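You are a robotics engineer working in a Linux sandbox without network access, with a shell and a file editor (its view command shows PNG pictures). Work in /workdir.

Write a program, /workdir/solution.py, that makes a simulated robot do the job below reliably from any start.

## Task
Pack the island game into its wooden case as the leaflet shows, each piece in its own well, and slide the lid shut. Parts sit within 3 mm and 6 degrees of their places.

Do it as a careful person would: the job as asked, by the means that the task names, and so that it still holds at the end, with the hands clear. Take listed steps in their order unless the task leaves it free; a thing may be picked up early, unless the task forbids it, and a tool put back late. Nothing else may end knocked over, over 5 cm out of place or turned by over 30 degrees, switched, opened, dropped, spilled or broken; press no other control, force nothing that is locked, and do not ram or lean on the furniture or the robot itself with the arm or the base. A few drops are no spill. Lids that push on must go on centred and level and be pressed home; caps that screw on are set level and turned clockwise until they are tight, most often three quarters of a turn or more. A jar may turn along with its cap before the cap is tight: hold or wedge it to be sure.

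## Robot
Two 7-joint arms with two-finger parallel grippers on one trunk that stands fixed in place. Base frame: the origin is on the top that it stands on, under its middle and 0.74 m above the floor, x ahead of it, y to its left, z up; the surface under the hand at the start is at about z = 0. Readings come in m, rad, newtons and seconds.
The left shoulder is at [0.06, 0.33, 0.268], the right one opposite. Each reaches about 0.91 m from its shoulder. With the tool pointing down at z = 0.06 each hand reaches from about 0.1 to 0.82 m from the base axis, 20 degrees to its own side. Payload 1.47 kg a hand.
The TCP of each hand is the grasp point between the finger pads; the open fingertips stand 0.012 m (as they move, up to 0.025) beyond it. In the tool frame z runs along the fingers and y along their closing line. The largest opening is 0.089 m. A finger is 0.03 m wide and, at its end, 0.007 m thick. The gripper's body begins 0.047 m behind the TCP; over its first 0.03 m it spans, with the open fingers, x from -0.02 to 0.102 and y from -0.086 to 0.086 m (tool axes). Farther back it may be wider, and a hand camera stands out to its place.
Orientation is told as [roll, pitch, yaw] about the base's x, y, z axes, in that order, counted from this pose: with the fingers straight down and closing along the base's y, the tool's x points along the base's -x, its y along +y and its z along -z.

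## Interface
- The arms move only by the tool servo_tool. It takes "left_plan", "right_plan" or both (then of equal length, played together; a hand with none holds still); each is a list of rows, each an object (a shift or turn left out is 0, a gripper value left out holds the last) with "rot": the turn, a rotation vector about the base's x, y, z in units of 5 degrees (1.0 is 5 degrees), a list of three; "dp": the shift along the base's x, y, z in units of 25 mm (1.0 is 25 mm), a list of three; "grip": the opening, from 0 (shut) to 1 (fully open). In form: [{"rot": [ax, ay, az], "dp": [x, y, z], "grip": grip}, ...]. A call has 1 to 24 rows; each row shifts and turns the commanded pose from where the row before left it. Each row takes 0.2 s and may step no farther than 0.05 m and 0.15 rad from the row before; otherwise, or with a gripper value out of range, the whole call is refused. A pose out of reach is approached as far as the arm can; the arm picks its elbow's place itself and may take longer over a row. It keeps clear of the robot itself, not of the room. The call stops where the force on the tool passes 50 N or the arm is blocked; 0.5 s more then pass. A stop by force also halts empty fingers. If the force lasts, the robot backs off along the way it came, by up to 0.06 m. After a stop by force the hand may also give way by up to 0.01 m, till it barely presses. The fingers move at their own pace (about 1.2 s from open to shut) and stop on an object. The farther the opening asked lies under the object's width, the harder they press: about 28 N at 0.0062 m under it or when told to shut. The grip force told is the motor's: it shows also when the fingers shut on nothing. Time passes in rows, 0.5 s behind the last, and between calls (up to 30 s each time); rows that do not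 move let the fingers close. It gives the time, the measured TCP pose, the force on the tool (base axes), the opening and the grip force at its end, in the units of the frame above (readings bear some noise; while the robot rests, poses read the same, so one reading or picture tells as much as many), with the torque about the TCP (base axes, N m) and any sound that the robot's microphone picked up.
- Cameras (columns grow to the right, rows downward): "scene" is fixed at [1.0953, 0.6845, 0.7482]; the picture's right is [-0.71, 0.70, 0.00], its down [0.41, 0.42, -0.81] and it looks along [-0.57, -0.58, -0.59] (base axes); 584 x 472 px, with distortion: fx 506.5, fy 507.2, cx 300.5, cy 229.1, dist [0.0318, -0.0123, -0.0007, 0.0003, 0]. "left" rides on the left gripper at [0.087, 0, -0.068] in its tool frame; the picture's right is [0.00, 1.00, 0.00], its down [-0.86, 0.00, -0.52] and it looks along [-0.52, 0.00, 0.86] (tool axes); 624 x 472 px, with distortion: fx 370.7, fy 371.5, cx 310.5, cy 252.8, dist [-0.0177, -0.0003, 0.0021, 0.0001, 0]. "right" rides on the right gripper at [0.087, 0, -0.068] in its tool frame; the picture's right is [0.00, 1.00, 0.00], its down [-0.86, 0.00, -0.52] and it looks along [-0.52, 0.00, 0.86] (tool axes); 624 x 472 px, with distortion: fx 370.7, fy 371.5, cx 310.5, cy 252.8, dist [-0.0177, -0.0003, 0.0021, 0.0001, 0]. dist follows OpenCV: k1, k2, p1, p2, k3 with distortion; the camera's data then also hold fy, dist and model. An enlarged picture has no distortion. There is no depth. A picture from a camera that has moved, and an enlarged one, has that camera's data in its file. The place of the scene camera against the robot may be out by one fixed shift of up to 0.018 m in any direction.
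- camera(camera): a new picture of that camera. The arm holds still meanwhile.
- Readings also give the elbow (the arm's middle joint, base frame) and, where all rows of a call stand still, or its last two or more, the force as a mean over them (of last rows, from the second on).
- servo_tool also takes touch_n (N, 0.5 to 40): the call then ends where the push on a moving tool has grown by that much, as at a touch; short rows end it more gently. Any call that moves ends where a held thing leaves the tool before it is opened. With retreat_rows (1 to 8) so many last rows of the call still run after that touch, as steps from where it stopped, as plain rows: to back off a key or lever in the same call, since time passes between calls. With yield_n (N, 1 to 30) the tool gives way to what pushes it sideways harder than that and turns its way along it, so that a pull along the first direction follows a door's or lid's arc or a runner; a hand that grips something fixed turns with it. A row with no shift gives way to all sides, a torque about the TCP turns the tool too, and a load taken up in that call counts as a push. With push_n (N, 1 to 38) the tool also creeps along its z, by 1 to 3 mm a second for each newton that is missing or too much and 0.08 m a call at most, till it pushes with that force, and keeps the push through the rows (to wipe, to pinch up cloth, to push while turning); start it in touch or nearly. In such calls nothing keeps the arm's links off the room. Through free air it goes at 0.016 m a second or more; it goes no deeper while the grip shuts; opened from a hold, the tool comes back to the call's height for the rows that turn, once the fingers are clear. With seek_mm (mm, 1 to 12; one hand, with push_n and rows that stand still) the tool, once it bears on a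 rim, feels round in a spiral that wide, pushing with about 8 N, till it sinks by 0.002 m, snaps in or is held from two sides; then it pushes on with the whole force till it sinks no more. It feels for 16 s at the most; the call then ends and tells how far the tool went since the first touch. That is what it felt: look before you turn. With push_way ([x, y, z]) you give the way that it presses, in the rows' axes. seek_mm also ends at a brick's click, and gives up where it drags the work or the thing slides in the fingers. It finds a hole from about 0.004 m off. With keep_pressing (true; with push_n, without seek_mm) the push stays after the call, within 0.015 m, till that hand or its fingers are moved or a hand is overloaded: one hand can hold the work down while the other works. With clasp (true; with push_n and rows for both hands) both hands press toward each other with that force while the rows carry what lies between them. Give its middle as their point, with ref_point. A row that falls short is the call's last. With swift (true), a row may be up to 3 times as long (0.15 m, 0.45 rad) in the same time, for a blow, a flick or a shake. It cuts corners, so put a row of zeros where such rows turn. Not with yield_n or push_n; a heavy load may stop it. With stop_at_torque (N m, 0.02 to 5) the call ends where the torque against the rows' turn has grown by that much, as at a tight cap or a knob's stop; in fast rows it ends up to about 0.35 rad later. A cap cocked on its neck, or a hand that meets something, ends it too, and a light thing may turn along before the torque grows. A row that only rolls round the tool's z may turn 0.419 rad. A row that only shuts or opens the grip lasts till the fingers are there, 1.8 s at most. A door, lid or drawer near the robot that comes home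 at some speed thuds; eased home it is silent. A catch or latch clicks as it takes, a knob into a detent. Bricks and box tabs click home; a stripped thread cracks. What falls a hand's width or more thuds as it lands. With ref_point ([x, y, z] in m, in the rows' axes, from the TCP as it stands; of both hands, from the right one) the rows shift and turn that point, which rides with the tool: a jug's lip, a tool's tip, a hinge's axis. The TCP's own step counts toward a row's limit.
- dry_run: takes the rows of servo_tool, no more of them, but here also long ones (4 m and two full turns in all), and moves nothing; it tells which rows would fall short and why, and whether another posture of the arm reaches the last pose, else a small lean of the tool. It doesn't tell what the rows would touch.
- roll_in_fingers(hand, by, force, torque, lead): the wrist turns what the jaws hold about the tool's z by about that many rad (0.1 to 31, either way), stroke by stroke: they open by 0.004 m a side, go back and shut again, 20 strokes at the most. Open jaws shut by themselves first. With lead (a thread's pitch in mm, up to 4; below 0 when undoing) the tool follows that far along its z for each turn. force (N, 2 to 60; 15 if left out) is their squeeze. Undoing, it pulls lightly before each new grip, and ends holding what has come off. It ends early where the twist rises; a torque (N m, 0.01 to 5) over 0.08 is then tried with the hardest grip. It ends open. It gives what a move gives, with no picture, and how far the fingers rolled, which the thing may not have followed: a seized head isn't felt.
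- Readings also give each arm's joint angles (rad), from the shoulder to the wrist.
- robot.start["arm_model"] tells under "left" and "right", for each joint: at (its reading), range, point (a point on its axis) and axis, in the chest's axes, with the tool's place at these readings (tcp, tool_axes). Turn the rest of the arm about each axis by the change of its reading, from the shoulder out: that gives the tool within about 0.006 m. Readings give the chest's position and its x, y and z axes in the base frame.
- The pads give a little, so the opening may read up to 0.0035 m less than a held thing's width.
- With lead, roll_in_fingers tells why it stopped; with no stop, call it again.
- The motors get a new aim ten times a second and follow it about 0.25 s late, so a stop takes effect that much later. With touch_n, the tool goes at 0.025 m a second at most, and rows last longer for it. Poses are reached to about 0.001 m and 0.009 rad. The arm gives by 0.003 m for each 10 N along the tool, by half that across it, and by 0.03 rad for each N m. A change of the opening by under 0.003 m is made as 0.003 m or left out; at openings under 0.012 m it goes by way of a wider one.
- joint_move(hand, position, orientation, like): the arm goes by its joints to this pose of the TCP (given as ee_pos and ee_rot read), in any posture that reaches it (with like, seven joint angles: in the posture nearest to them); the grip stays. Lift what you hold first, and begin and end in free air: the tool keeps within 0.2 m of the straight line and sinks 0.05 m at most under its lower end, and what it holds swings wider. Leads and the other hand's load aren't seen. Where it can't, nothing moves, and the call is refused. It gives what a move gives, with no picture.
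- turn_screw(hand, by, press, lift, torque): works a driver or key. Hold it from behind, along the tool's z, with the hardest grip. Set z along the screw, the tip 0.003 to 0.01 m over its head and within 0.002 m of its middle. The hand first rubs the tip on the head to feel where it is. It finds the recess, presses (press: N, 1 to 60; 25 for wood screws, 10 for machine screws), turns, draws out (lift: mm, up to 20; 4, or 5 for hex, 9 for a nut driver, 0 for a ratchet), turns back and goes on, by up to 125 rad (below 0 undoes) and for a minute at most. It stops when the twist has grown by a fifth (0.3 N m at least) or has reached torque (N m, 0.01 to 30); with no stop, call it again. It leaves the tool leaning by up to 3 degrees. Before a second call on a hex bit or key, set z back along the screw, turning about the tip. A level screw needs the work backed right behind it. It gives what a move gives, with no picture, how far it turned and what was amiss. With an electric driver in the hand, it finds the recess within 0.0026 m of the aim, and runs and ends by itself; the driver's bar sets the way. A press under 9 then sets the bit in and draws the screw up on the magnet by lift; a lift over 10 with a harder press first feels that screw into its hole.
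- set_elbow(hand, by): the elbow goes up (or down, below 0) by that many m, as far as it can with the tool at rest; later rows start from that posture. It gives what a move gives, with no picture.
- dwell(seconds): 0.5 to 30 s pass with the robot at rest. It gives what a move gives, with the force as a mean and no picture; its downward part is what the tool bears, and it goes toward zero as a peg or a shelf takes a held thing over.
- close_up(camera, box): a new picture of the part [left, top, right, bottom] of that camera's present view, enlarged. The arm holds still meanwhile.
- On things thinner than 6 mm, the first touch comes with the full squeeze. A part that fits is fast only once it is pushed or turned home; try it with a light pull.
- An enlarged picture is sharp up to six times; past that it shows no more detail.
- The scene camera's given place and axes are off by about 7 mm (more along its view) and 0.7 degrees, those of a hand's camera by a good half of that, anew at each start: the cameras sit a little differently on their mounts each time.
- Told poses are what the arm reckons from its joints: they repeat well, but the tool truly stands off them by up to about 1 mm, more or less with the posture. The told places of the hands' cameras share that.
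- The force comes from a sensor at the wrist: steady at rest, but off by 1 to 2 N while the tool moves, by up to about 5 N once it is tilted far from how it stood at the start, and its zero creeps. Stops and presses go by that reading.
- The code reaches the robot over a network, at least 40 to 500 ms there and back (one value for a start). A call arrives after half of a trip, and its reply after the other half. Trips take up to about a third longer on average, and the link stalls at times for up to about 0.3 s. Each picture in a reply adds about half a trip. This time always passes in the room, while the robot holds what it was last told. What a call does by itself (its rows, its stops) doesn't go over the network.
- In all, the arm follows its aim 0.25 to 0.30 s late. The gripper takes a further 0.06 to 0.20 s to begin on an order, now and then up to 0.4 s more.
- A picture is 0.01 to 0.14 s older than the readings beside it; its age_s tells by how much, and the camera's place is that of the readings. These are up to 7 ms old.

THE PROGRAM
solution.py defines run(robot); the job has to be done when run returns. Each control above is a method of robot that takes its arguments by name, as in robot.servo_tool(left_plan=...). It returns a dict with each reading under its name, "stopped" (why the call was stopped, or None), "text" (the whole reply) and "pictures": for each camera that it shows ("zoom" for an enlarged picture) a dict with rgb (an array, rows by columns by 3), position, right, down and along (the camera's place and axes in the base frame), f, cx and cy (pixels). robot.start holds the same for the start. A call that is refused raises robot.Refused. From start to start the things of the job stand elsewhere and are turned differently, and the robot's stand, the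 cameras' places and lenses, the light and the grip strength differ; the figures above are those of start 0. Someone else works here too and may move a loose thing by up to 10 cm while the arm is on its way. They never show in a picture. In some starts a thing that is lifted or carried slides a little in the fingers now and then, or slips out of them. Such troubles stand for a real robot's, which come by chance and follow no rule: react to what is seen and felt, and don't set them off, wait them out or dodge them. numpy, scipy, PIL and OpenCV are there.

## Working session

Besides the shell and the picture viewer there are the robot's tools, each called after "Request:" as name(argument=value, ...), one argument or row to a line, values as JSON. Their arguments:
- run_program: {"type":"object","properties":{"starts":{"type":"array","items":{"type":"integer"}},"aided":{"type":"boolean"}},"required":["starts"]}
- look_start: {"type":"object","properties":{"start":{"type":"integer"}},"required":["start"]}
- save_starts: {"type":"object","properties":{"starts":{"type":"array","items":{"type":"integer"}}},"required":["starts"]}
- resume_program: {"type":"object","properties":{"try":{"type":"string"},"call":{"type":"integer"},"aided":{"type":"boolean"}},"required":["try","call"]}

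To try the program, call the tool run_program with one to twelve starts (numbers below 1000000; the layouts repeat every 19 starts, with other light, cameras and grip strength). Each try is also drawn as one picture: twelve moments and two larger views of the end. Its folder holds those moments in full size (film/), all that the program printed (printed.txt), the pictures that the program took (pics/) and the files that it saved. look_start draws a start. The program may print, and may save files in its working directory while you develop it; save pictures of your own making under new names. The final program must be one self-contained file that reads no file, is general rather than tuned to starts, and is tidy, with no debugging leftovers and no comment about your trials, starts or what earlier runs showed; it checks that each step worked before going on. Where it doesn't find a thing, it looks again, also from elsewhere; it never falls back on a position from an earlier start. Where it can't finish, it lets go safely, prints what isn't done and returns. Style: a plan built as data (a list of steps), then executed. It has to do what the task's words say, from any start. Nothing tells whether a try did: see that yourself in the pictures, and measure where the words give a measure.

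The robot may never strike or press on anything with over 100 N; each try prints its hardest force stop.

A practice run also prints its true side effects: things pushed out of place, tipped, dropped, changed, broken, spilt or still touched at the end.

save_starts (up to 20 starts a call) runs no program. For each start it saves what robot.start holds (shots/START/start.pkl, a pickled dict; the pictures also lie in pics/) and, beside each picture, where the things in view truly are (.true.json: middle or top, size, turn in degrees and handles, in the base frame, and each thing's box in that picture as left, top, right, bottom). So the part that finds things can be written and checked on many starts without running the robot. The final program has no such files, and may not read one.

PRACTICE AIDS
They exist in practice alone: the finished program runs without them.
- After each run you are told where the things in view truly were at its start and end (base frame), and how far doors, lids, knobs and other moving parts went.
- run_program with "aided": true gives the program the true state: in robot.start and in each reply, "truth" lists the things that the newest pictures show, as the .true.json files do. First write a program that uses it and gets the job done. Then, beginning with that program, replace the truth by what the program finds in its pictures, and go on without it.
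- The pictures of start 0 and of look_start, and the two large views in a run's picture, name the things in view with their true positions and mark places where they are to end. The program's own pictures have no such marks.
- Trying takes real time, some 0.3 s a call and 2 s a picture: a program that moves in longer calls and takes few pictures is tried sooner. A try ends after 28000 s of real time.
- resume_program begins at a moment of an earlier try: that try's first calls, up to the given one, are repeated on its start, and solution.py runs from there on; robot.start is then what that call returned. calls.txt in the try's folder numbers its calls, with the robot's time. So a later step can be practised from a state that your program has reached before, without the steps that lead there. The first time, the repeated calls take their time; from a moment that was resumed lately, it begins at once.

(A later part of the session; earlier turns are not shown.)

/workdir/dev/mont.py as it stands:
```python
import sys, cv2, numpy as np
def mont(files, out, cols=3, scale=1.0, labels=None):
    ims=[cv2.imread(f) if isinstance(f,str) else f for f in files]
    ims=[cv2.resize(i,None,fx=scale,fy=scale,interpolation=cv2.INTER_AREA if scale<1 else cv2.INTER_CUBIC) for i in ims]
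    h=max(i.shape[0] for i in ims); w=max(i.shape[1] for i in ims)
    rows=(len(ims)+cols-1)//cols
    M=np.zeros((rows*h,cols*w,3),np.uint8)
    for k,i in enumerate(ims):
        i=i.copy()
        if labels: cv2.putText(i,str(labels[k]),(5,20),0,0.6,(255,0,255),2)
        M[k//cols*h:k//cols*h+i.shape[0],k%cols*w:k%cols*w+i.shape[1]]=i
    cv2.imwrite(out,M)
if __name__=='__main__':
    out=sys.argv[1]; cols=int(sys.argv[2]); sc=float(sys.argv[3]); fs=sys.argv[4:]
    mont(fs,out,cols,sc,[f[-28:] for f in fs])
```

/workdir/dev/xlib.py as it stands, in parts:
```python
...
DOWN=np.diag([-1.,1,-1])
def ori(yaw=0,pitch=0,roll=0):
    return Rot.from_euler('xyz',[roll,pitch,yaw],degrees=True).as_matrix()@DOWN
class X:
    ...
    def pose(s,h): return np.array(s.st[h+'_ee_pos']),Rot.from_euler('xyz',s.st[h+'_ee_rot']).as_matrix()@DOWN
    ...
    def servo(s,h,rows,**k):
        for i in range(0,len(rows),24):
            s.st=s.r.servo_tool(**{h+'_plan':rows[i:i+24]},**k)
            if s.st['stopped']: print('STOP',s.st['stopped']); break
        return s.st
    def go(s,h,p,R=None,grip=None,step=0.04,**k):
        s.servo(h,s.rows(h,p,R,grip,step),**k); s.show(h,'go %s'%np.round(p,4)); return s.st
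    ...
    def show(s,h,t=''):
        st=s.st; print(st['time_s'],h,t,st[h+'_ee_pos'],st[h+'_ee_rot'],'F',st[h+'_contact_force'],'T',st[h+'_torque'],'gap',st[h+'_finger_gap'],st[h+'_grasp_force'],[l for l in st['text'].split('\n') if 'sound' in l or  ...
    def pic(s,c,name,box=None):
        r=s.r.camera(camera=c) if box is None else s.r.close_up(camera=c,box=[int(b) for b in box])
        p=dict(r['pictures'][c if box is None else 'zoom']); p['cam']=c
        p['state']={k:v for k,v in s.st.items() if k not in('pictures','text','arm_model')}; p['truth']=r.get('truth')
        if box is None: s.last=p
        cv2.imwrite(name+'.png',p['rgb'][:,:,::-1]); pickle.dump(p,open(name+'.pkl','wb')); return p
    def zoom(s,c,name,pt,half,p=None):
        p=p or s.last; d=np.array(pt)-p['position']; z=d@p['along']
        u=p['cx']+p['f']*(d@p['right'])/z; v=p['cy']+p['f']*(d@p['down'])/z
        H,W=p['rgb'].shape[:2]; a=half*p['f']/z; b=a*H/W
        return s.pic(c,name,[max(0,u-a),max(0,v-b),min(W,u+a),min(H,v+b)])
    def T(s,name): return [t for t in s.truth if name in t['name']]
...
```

View /workdir/dev/m.png

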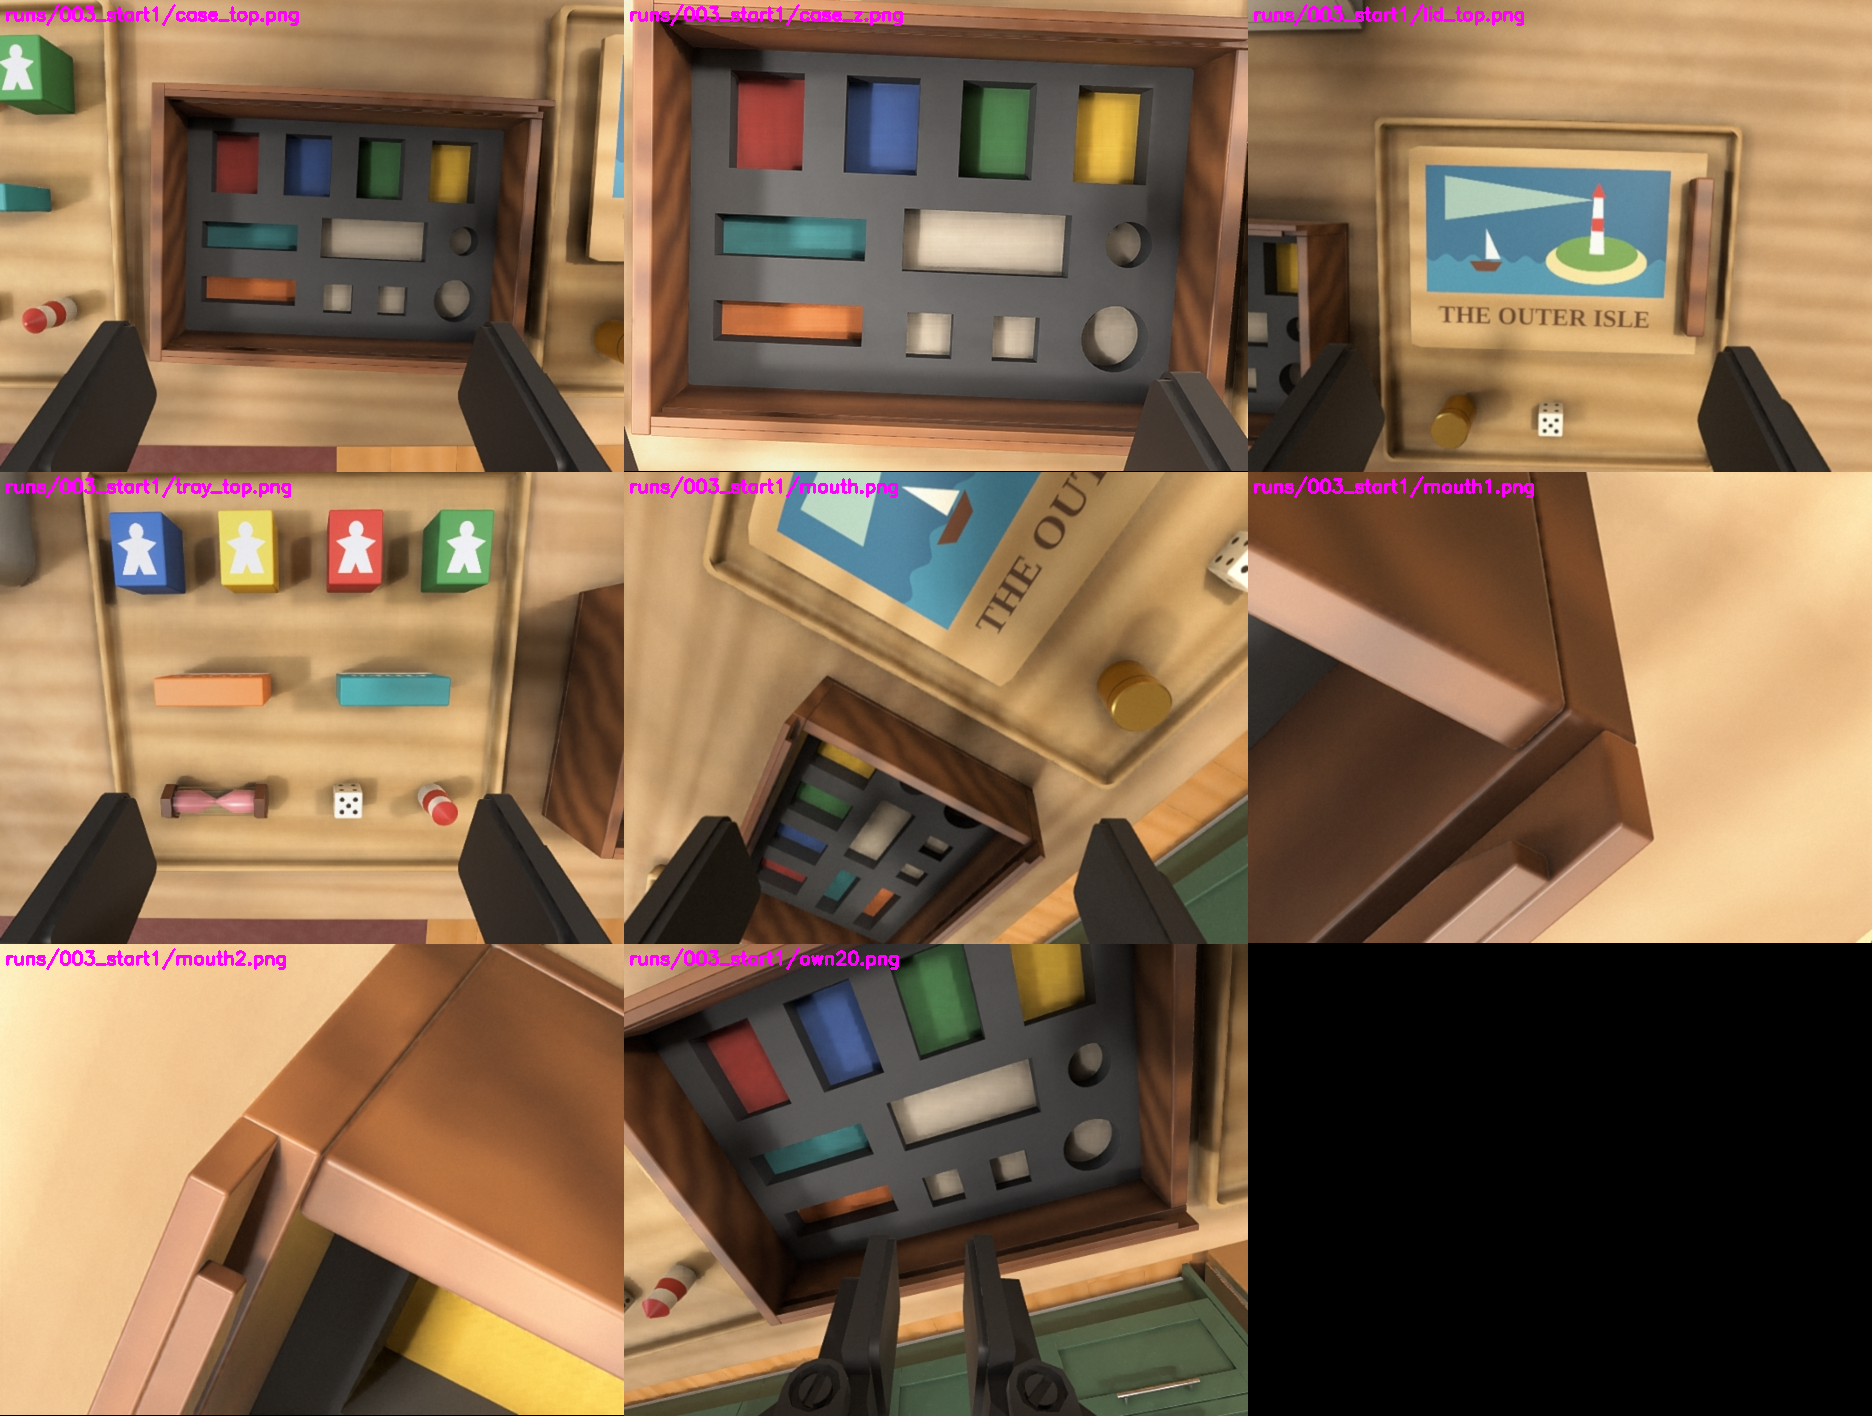

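View /workdir/dev/m2.png

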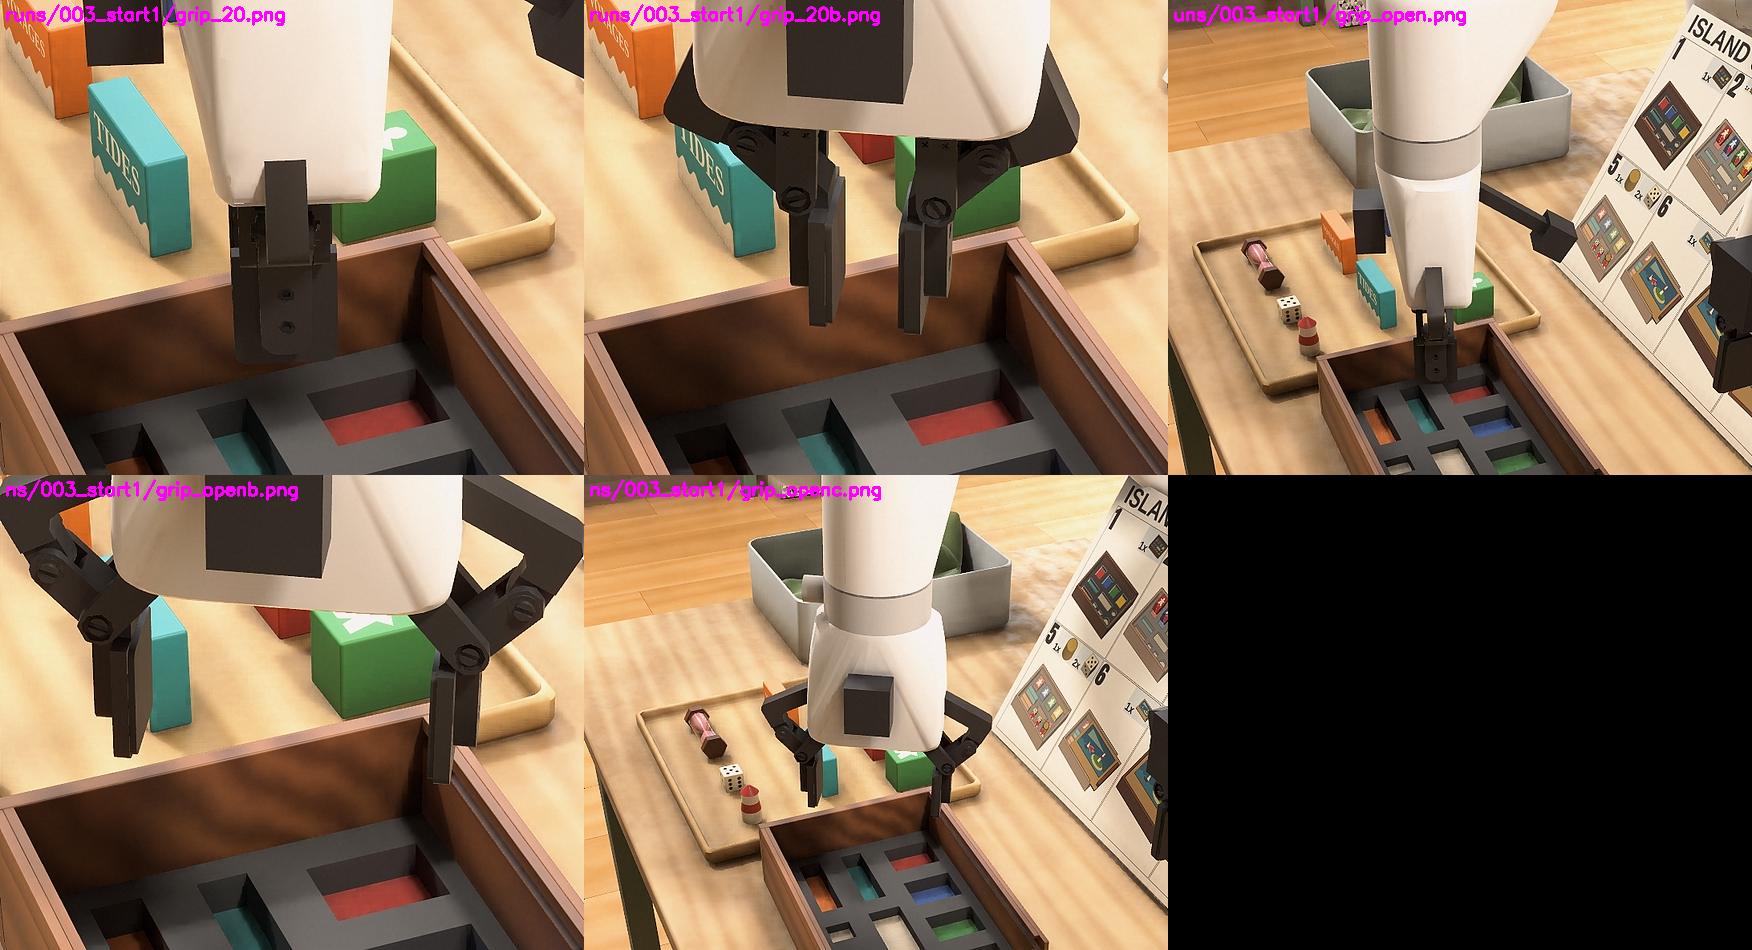

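View /workdir/runs/003_start1/film.png

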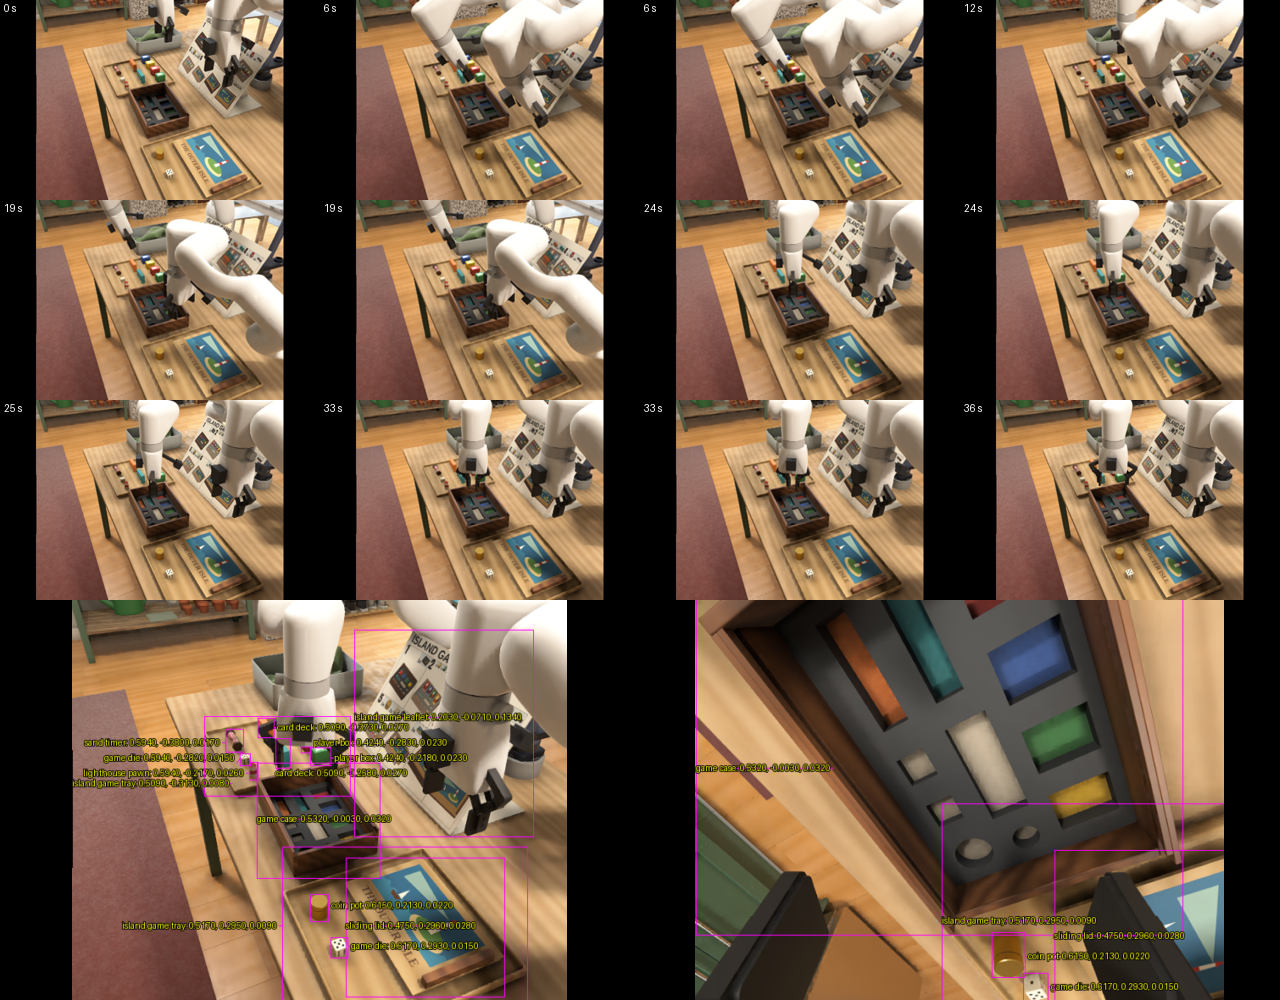

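```bash
cd /workdir; cat >> dev/xlib.py <<'E'
class Kin:
    def __init__(s,start,h):
        m=start['arm_model'][h]; c=np.array(start['chest position'])
        s.q0=np.array(m['at']); s.lim=np.array(m['range']); s.pt=np.array(m['point'])+c; s.ax=np.array(m['axis']); s.ax/=np.linalg.norm(s.ax,axis=1)[:,None]
        s.tcp=np.array(m['tcp'])+c; s.R0=np.array(m['tool_axes']).T; s.sg=np.sign(s.ax[0,2])
    def fk(s,q):
        R=np.eye(3); t=np.zeros(3); P=[];A=[]
        Rs=Rot.from_rotvec(s.ax*(q-s.q0)[:,None]).as_matrix()
        for i in range(7):
            P.append(R@s.pt[i]+t); A.append(R@s.ax[i])
            t=t+R@(s.pt[i]-Rs[i]@s.pt[i]); R=R@Rs[i]
        return R@s.tcp+t,R@s.R0,np.array(P),np.array(A)
    def ik(s,p,R,q3=0):
        d=np.array(p)-s.pt[0]; az=np.arctan2(d[1],d[0]); yaw=np.arctan2(-R[0,1],R[1,1])
        q=np.array([s.sg*az,0.3,q3,2.0,0,1.0,(s.sg*(az-yaw))%(2*np.pi)-np.pi]); fr=[0,1,3,4,5,6]
        for it in range(100):
            x,Rx,P,A=s.fk(q); e=np.r_[p-x,Rot.from_matrix(R@Rx.T).as_rotvec()*0.3]
            if np.linalg.norm(e)<1e-5: break
            J=np.r_[np.cross(A,x-P).T,A.T*0.3][:,fr]
            dq=np.linalg.solve(J.T@J+1e-4*np.eye(6),J.T@e); q[fr]+=dq*min(1,0.3/np.abs(dq).max())
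        q[6]=(q[6]+np.pi)%(2*np.pi)-np.pi
        return q,np.linalg.norm(e)
def jm(s,h,p,R,q3=0):
    k=Kin(s.r.start,h); q,e=k.ik(np.array(p),R,q3)
    try: s.st=s.r.joint_move(hand=h,position=[float(v) for v in p],orientation=list(Rot.from_matrix(R@DOWN).as_euler('xyz')),like=list(q))
    except s.r.Refused as ex: print('REFUSED',ex)
    s.show(h,'jm %s'%np.round(p,4)); print('     like',np.round(q,3),round(e,4),'got',s.st[h+'_joint angles'],s.st['stopped'])
X.jm=jm
def jview(s,h,pt,dist,yaw=0,tilt=0):
    R=ori(yaw,tilt); cam=np.array(pt)-dist*R@np.array([-0.5175,0,0.8557])
    s.jm(h,cam-R@np.array([0.087,0,-0.068]),R)
X.jview=jview
E
cat > dev/e2.py <<'E'
def run(robot):
    x=X(robot)
    c=np.array(x.T('case')[0]['centre']); lid=np.array(x.T('lid')[0]['centre'])
    x.jm('left',[0.42,0.42,0.28],ori(180)); print(x.st['text'][:300])
    x.jm('right',[0.42,-0.3,0.28],ori(180))
    k=0
    for yaw,tilt,dist in ((180,0,0.26),(180,28,0.26),(-90,10,0.25),(0,25,0.25),(100,10,0.25),(180,0,0.19)):
        k+=1; x.jview('right',c,dist,yaw,tilt); x.pic('right','case%d'%k)
        if k in(2,4,3,5):
            for j,dy in enumerate((-0.06,0.06)): x.zoom('right','case%d_%d'%(k,j),c+[0,dy,0],0.1)
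    for i in range(2):
        x.servo('right',[{'dp':[0,0,0]}]*5); print(x.st['right_joint angles'])
    p,R=x.pose('right')
    for i in range(2):
        x.go('right',p+[0,0,0.1]); print(x.st['right_joint angles'])
        x.go('right',p+[0,-0.35,0.1]); print(x.st['right_joint angles'])
        x.go('right',p); print(x.st['right_joint angles'])
    x.jview('right',[0.56,-0.22,0.02],0.2,180,0); x.pic('right','tray1')
    for n,i in (('timer',0),('pawn',0),('die',0),('deck',0),('box',0)): x.zoom('right','a_'+n,x.T(n)[i]['centre'],0.05)
    x.jview('right',[0.58,-0.2,0.02],0.2,-110,-15); x.pic('right','tray2')
    for n,i in (('timer',0),('pawn',0),('die',0),('deck',0)): x.zoom('right','b_'+n,x.T(n)[i]['centre'],0.05)
    x.jview('right',[0.515,-0.215,0.02],0.36,180,15); x.pic('right','tray3')
    x.jm('right',[0.42,-0.4,0.28],ori(180))
    k=0
    for yaw,tilt,dist in ((180,0,0.26),(180,20,0.35),(-90,-10,0.25),(90,10,0.25)):
        k+=1; x.jview('left',lid,dist,yaw,tilt); x.pic('left','lid%d'%k)
    x.jview('left',x.T('pot')[0]['centre'],0.2,-140,-15); x.pic('left','pot'); x.zoom('left','a_pot',x.T('pot')[0]['centre'],0.05)
    x.jview('left',c+[0,0.11,0.03],0.2,-90,-20); x.pic('left','mouth')
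    x.zoom('left','mouth1',c+[0.08,0.115,0.028],0.03); x.zoom('left','mouth2',c+[-0.078,0.12,0.028],0.03)
    x.jview('left',c+[0,0.11,0.03],0.21,180,20); x.pic('left','mouthb')
    x.zoom('left','mouthb1',c+[0.08,0.115,0.028],0.03); x.zoom('left','mouthb2',c+[-0.078,0.11,0.028],0.03)
E
cat dev/xlib.py dev/e2.py > solution.py
```

```text
(no output)
```

Request:
run_program(
  starts=[4],
  aided=true,
)

```text
start 4: the program ran to its end; ended at 72 s after 65 calls; force stops 0; side effects: none; picture: runs/004_start4/film.png
truly, at the start (base frame, m): game case middle [0.491, 0.098, 0.032], turned 89.0 degrees; player box middle [0.43, -0.185, 0.023], turned 90.0 degrees; player box middle [0.43, -0.315, 0.023], turned 90.0 degrees; player box middle [0.43, -0.12, 0.023], turned 90.0 degrees; player box middle [0.43, -0.25, 0.023], turned 90.0 degrees; card deck middle [0.515, -0.16, 0.027], turned 90.0 degrees; card deck middle [0.515, -0.275, 0.027], turned 90.0 degrees; sand timer middle [0.6, -0.282, 0.017], turned -180.0 degrees; game die middle [0.6, -0.185, 0.015], turned 90.0 degrees; game die middle [0.619, 0.455, 0.015], turned 97.0 degrees; coin pot middle [0.628, 0.376, 0.022], turned 97.0 degrees; lighthouse pawn middle [0.6, -0.12, 0.026], turned 90.0 degrees; sliding lid middle [0.44, 0.556, 0.027], turned -133.0 degrees; island game leaflet middle [0.201, -0.038, 0.133], turned 90.0 degrees; island game tray middle [0.519, 0.444, 0.009], turned 97.0 degrees; island game tray middle [0.515, -0.215, 0.008], turned 90.0 degrees
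truly, at the end (base frame, m): game case middle [0.491, 0.098, 0.032], turned 89.0 degrees; player box middle [0.43, -0.185, 0.023], turned 90.0 degrees; player box middle [0.43, -0.315, 0.023], turned 90.0 degrees; player box middle [0.43, -0.12, 0.023], turned 90.0 degrees; player box middle [0.43, -0.25, 0.023], turned 90.0 degrees; card deck middle [0.515, -0.16, 0.027], turned 90.0 degrees; card deck middle [0.515, -0.275, 0.027], turned 90.0 degrees; sand timer middle [0.6, -0.282, 0.017], turned -180.0 degrees; game die middle [0.6, -0.185, 0.015], turned 90.0 degrees; game die middle [0.619, 0.455, 0.015], turned 97.0 degrees; coin pot middle [0.628, 0.376, 0.022], turned 97.0 degrees; lighthouse pawn middle [0.6, -0.12, 0.026], turned 90.0 degrees; sliding lid middle [0.44, 0.556, 0.027], turned -133.0 degrees; island game tray middle [0.519, 0.444, 0.009], turned 97.0 degrees; green shorts middle [0.286, -0.512, 0.036], its own corners (two of the hem, then the upper outer ends) [[0.246, -0.56, 0.005], [0.356, -0.54, 0.005], [0.373, -0.563, 0.03], [0.243, -0.603, 0.009]], the middle of its top edge [0.371, -0.52, 0.049], 19% lying open; clothes basket middle [0.295, -0.51, 0.043], turned 90.0 degrees
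 1.595 -0.21   1.18  -0.741] 0.0 got [0.365, 0.555, 0.021, 1.592, -0.22, 1.185, -0.737] None
51.8 right jm [ 0.5488 -0.215   0.2776] [0.5488, -0.2146, 0.2774] [-0.002, 0.26, -3.142] F [0.2, -0.1, 0.1] T [0.03, 0.02, 0.0] gap 0.0888 0.0 []
     like [ 0.255 -0.103  0.     2.09  -0.083  0.903  0.299] 0.0 got [0.353, -0.103, -0.093, 2.089, -0.093, 0.904, 0.305] None
53.3 right jm [ 0.42 -0.4   0.28] [0.4199, -0.3996, 0.2801] [0.0, 0.008, -3.138] F [0.0, -0.1, 0.4] T [0.02, 0.01, 0.0] gap 0.0888 0.0 []
     like [-0.192 -0.376  0.     2.263 -0.     1.255 -0.192] 0.0 got [-0.182, -0.384, -0.009, 2.271, -0.002, 1.246, -0.192] None
54.8 left jm [0.4876 0.556  0.1815] [0.4877, 0.5562, 0.1817] [-0.004, 0.0, 3.139] F [0.2, 0.6, 0.4] T [-0.09, 0.05, 0.01] gap 0.0888 0.1 []
     like [-0.486  0.095  0.     2.066  0.     0.98  -0.486] 0.0 got [-0.34, 0.094, -0.148, 2.068, 0.014, 0.977, -0.497] None
56.1 left jm [0.4493 0.556  0.2767] [0.4494, 0.5557, 0.2765] [0.0, 0.353, 3.141] F [0.2, 0.2, 1.0] T [-0.03, 0.09, -0.02] gap 0.0888 0.2 []
     like [-0.605 -0.3    0.     2.305  0.259  0.862 -0.747] 0.0 got [-0.571, -0.302, -0.03, 2.309, 0.248, 0.855, -0.738] None
58.7 left jm [0.44   0.6231 0.1633] [0.4399, 0.6232, 0.163] [0.002, -0.171, -1.571] F [0.2, -0.2, 0.4] T [0.04, 0.05, -0.01] gap 0.0888 0.0 []
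     like [-0.714  0.186  0.     1.987  0.149  1.087  0.78 ] 0.0 got [-0.66, 0.183, -0.056, 1.991, 0.159, 1.082, 0.773] None
63.0 left jm [0.44   0.5396 0.1781] [0.4397, 0.5395, 0.1778] [0.0, 0.178, 1.571] F [-0.1, -0.1, 0.1] T [0.03, 0.0, 0.0] gap 0.0888 0.1 []
     like [-0.573  0.009  0.     2.167  0.168  1.067 -2.232] 0.0 got [-0.67, 0.01, 0.096, 2.168, 0.169, 1.068, -2.234] None
66.9 left jm [0.6607 0.4034 0.1174] [0.6601, 0.4032, 0.1173] [-0.004, -0.263, -2.438] F [0.1, 0.2, 0.1] T [-0.01, 0.03, 0.0] gap 0.0888 0.0 []
     like [-0.172  0.768  0.     1.222  0.133  1.38   0.486] 0.0 got [-0.161, 0.77, -0.016, 1.22, 0.143, 1.384, 0.487] None
69.3 left jm [0.491  0.2588 0.1533] [0.4906, 0.2588, 0.1531] [-0.002, -0.349, -1.569] F [0.3, -0.1, 0.8] T [0.05, 0.05, -0.03] gap 0.0888 0.1 []
     like [ 0.018 -0.008  0.     2.303  0.455  0.892  1.292] 0.0 got [0.023, -0.009, -0.005, 2.304, 0.454, 0.892, 1.295] None
71.3 left jm [0.4732 0.208  0.1744] [0.473, 0.2081, 0.174] [-0.004, 0.351, 3.142] F [0.3, 0.1, 1.3] T [-0.02, 0.12, -0.01] gap 0.0888 0.1 []
     like [ 0.312 -0.249  0.     2.585 -0.227  0.482  0.496] 0.0 got [0.309, -0.248, 0.003, 2.587, -0.236, 0.48, 0.503] None
```

```bash
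cd /workdir; R=$(ls -d runs/*|tail -1); sed 's/ F \[.*//' $R/printed.txt | head -52; python3 dev/mont.py dev/m.png 4 0.75 $R/{a_*,b_*,tray3,lid2,lid3}.png
```

```text
3.8 left jm [0.42 0.42 0.28] [0.4193, 0.4202, 0.2795] [-0.002, 0.002, 3.142]
     like [-0.245 -0.361  0.     2.251  0.     1.252 -0.245] 0.0 got [-0.243, -0.365, -0.002, 2.257, -0.002, 1.248, -0.244] None
time_s: 3.8
left_ee_pos: [0.4193, 0.4202, 0.2795]
left_ee_rot: [-0.002, 0.002, 3.142]
left_contact_force: [0.0, 0.2, 0.1]
left_torque: [-0.02, 0.02, 0.0]
left_finger_gap: 0.0888
left_grasp_force: 0.0
left_joint angles: [-0.243, -0.365, -0.002, 2.257, -0.002, 1.248, -0.244]
left_elbow: [0.006, 0.3168
7.4 right jm [ 0.42 -0.3   0.28] [0.4205, -0.3005, 0.2795] [0.001, 0.002, 3.138]
     like [ 0.083 -0.395  0.     2.279 -0.     1.258  0.083] 0.0 got [0.051, -0.396, 0.028, 2.281, 0.009, 1.253, 0.077] None
10.1 right jm [0.5386 0.098  0.1865] [0.5389, 0.0973, 0.1863] [0.0, 0.002, 3.14]
     like [ 0.73   0.64   0.     1.263 -0.     1.239  0.73 ] 0.0 got [0.717, 0.639, 0.016, 1.265, -0.012, 1.237, 0.737] None
12.5 right jm [0.4605 0.098  0.1907] [0.4604, 0.0976, 0.1907] [0.0, 0.487, -3.142]
     like [ 0.921  0.246  0.     1.954 -0.6    0.724  1.334] 0.0 got [0.909, 0.246, 0.012, 1.955, -0.6, 0.726, 1.333] None
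16.3 right jm [0.491  0.1144 0.1831] [0.4911, 0.1146, 0.1837] [-0.004, 0.176, -1.569]
     like [ 0.761  0.45   0.     1.606  0.153  0.97  -0.889] 0.0 got [0.733, 0.45, 0.033, 1.604, 0.14, 0.974, -0.881] None
REFUSED it found no way there; nothing moved
16.3 right jm [0.5143 0.098  0.1822] [0.4911, 0.1146, 0.1837] [-0.004, 0.176, -1.569]
     like [ 0.642  1.174  0.     0.34   0.278  1.966 -2.435] 0.0033 got [0.733, 0.45, 0.033, 1.604, 0.14, 0.974, -0.881] None
21.4 right jm [0.4938 0.0819 0.1831] [0.4943, 0.082, 0.1832] [0.002, 0.175, 1.742]
     like [ 0.812  0.561  0.     1.385 -0.145  1.303  2.254] 0.0 got [0.834, 0.565, -0.031, 1.379, -0.126, 1.306, 2.246] None
24.2 right jm [0.5023 0.098  0.1266] [0.5023, 0.0984, 0.1263] [0.0, -0.004, -3.142]
     like [ 0.769  0.587  0.     1.524 -0.     1.031  0.769] 0.0 got [0.756, 0.59, 0.016, 1.518, -0.007, 1.035, 0.773] None
[0.756, 0.59, 0.016, 1.518, -0.007, 1.035, 0.775]
[0.756, 0.59, 0.016, 1.518, -0.007, 1.035, 0.775]
28.7 right go [0.5023 0.0984 0.2263] [0.5019, 0.098, 0.2265] [-0.002, 0.0, 3.14]
[0.754, 0.51, 0.021, 1.354, -0.01, 1.276, 0.777]
31.9 right go [ 0.5023 -0.2516  0.2263] [0.5028, -0.2506, 0.2259] [0.0, 0.0, 3.14]
[0.38, -0.061, -0.199, 2.115, -0.014, 1.087, 0.19]
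35.3 right go [0.5023 0.0984 0.1263] [0.5019, 0.0969, 0.1274] [-0.002, 0.0, 3.14]
[0.761, 0.581, 0.01, 1.531, -0.005, 1.03, 0.773]
37.2 right go [0.5023 0.0984 0.2263] [0.5018, 0.0989, 0.2255] [0.0, 0.0, 3.14]
[0.759, 0.513, 0.016, 1.353, -0.007, 1.276, 0.777]
39.6 right go [ 0.5023 -0.2516  0.2263] [0.5025, -0.2511, 0.2261] [-0.002, 0.0, 3.14]
[0.386, -0.065, -0.206, 2.117, -0.012, 1.086, 0.187]
43.0 right go [0.5023 0.0984 0.1263] [0.5029, 0.0976, 0.1272] [0.0, 0.0, 3.14]
[0.764, 0.586, 0.005, 1.522, -0.002, 1.031, 0.77]
45.2 right jm [ 0.5765 -0.22    0.1231] [0.5765, -0.2185, 0.123] [0.0, 0.0, 3.142]
     like [ 0.21   0.312  0.     1.956 -0.     0.873  0.21 ] 0.0 got [0.216, 0.314, -0.003, 1.955, 0.0, 0.873, 0.213] None
48.5 right jm [ 0.5946 -0.1599  0.1154] [0.5943, -0.16, 0.1151] [-0.003, -0.263, -1.918]
     like [ 0.382  0.552  0.     1.595 -0.21   1.18  -0.741] 0.0 got [0.365, 0.555, 0.021, 1.592, -0.22, 1.185, -0.737] None
51.8 right jm [ 0.5488 -0.215   0.2776] [0.5488, -0.2146, 0.2774] [-0.002, 0.26, -3.142]
     like [ 0.255 -0.103  0.     2.09  -0.083  0.903  0.299] 0.0 got [0.353, -0.103, -0.093, 2.089, -0.093, 0.904, 0.305] None
53.3 right jm [ 0.42 -0.4   0.28] [0.4199, -0.3996, 0.2801] [0.0, 0.008, -3.138]
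     like [-0.192 -0.376  0.     2.263 -0.     1.255 -0.192] 0.0 got [-0.182, -0.384, -0.009, 2.271, -0.002, 1.246, -0.192] None
54.8 left jm [0.4876 0.556  0.1815] [0.4877, 0.5562, 0.1817] [-0.004, 0.0, 3.139]
     like [-0.486  0.095  0.     2.066  0.     0.98  -0.486] 0.0 got [-0.34, 0.094, -0.148, 2.068, 0.014, 0.977, -0.497] None
56.1 left jm [0.4493 0.556  0.2767] [0.4494, 0.5557, 0.2765] [0.0, 0.353, 3.141]
     like [-0.605 -0.3    0.     2.305  0.259  0.862 -0.747] 0.0 got [-0.571, -0.302, -0.03, 2.309, 0.248, 0.855, -0.738] None
```

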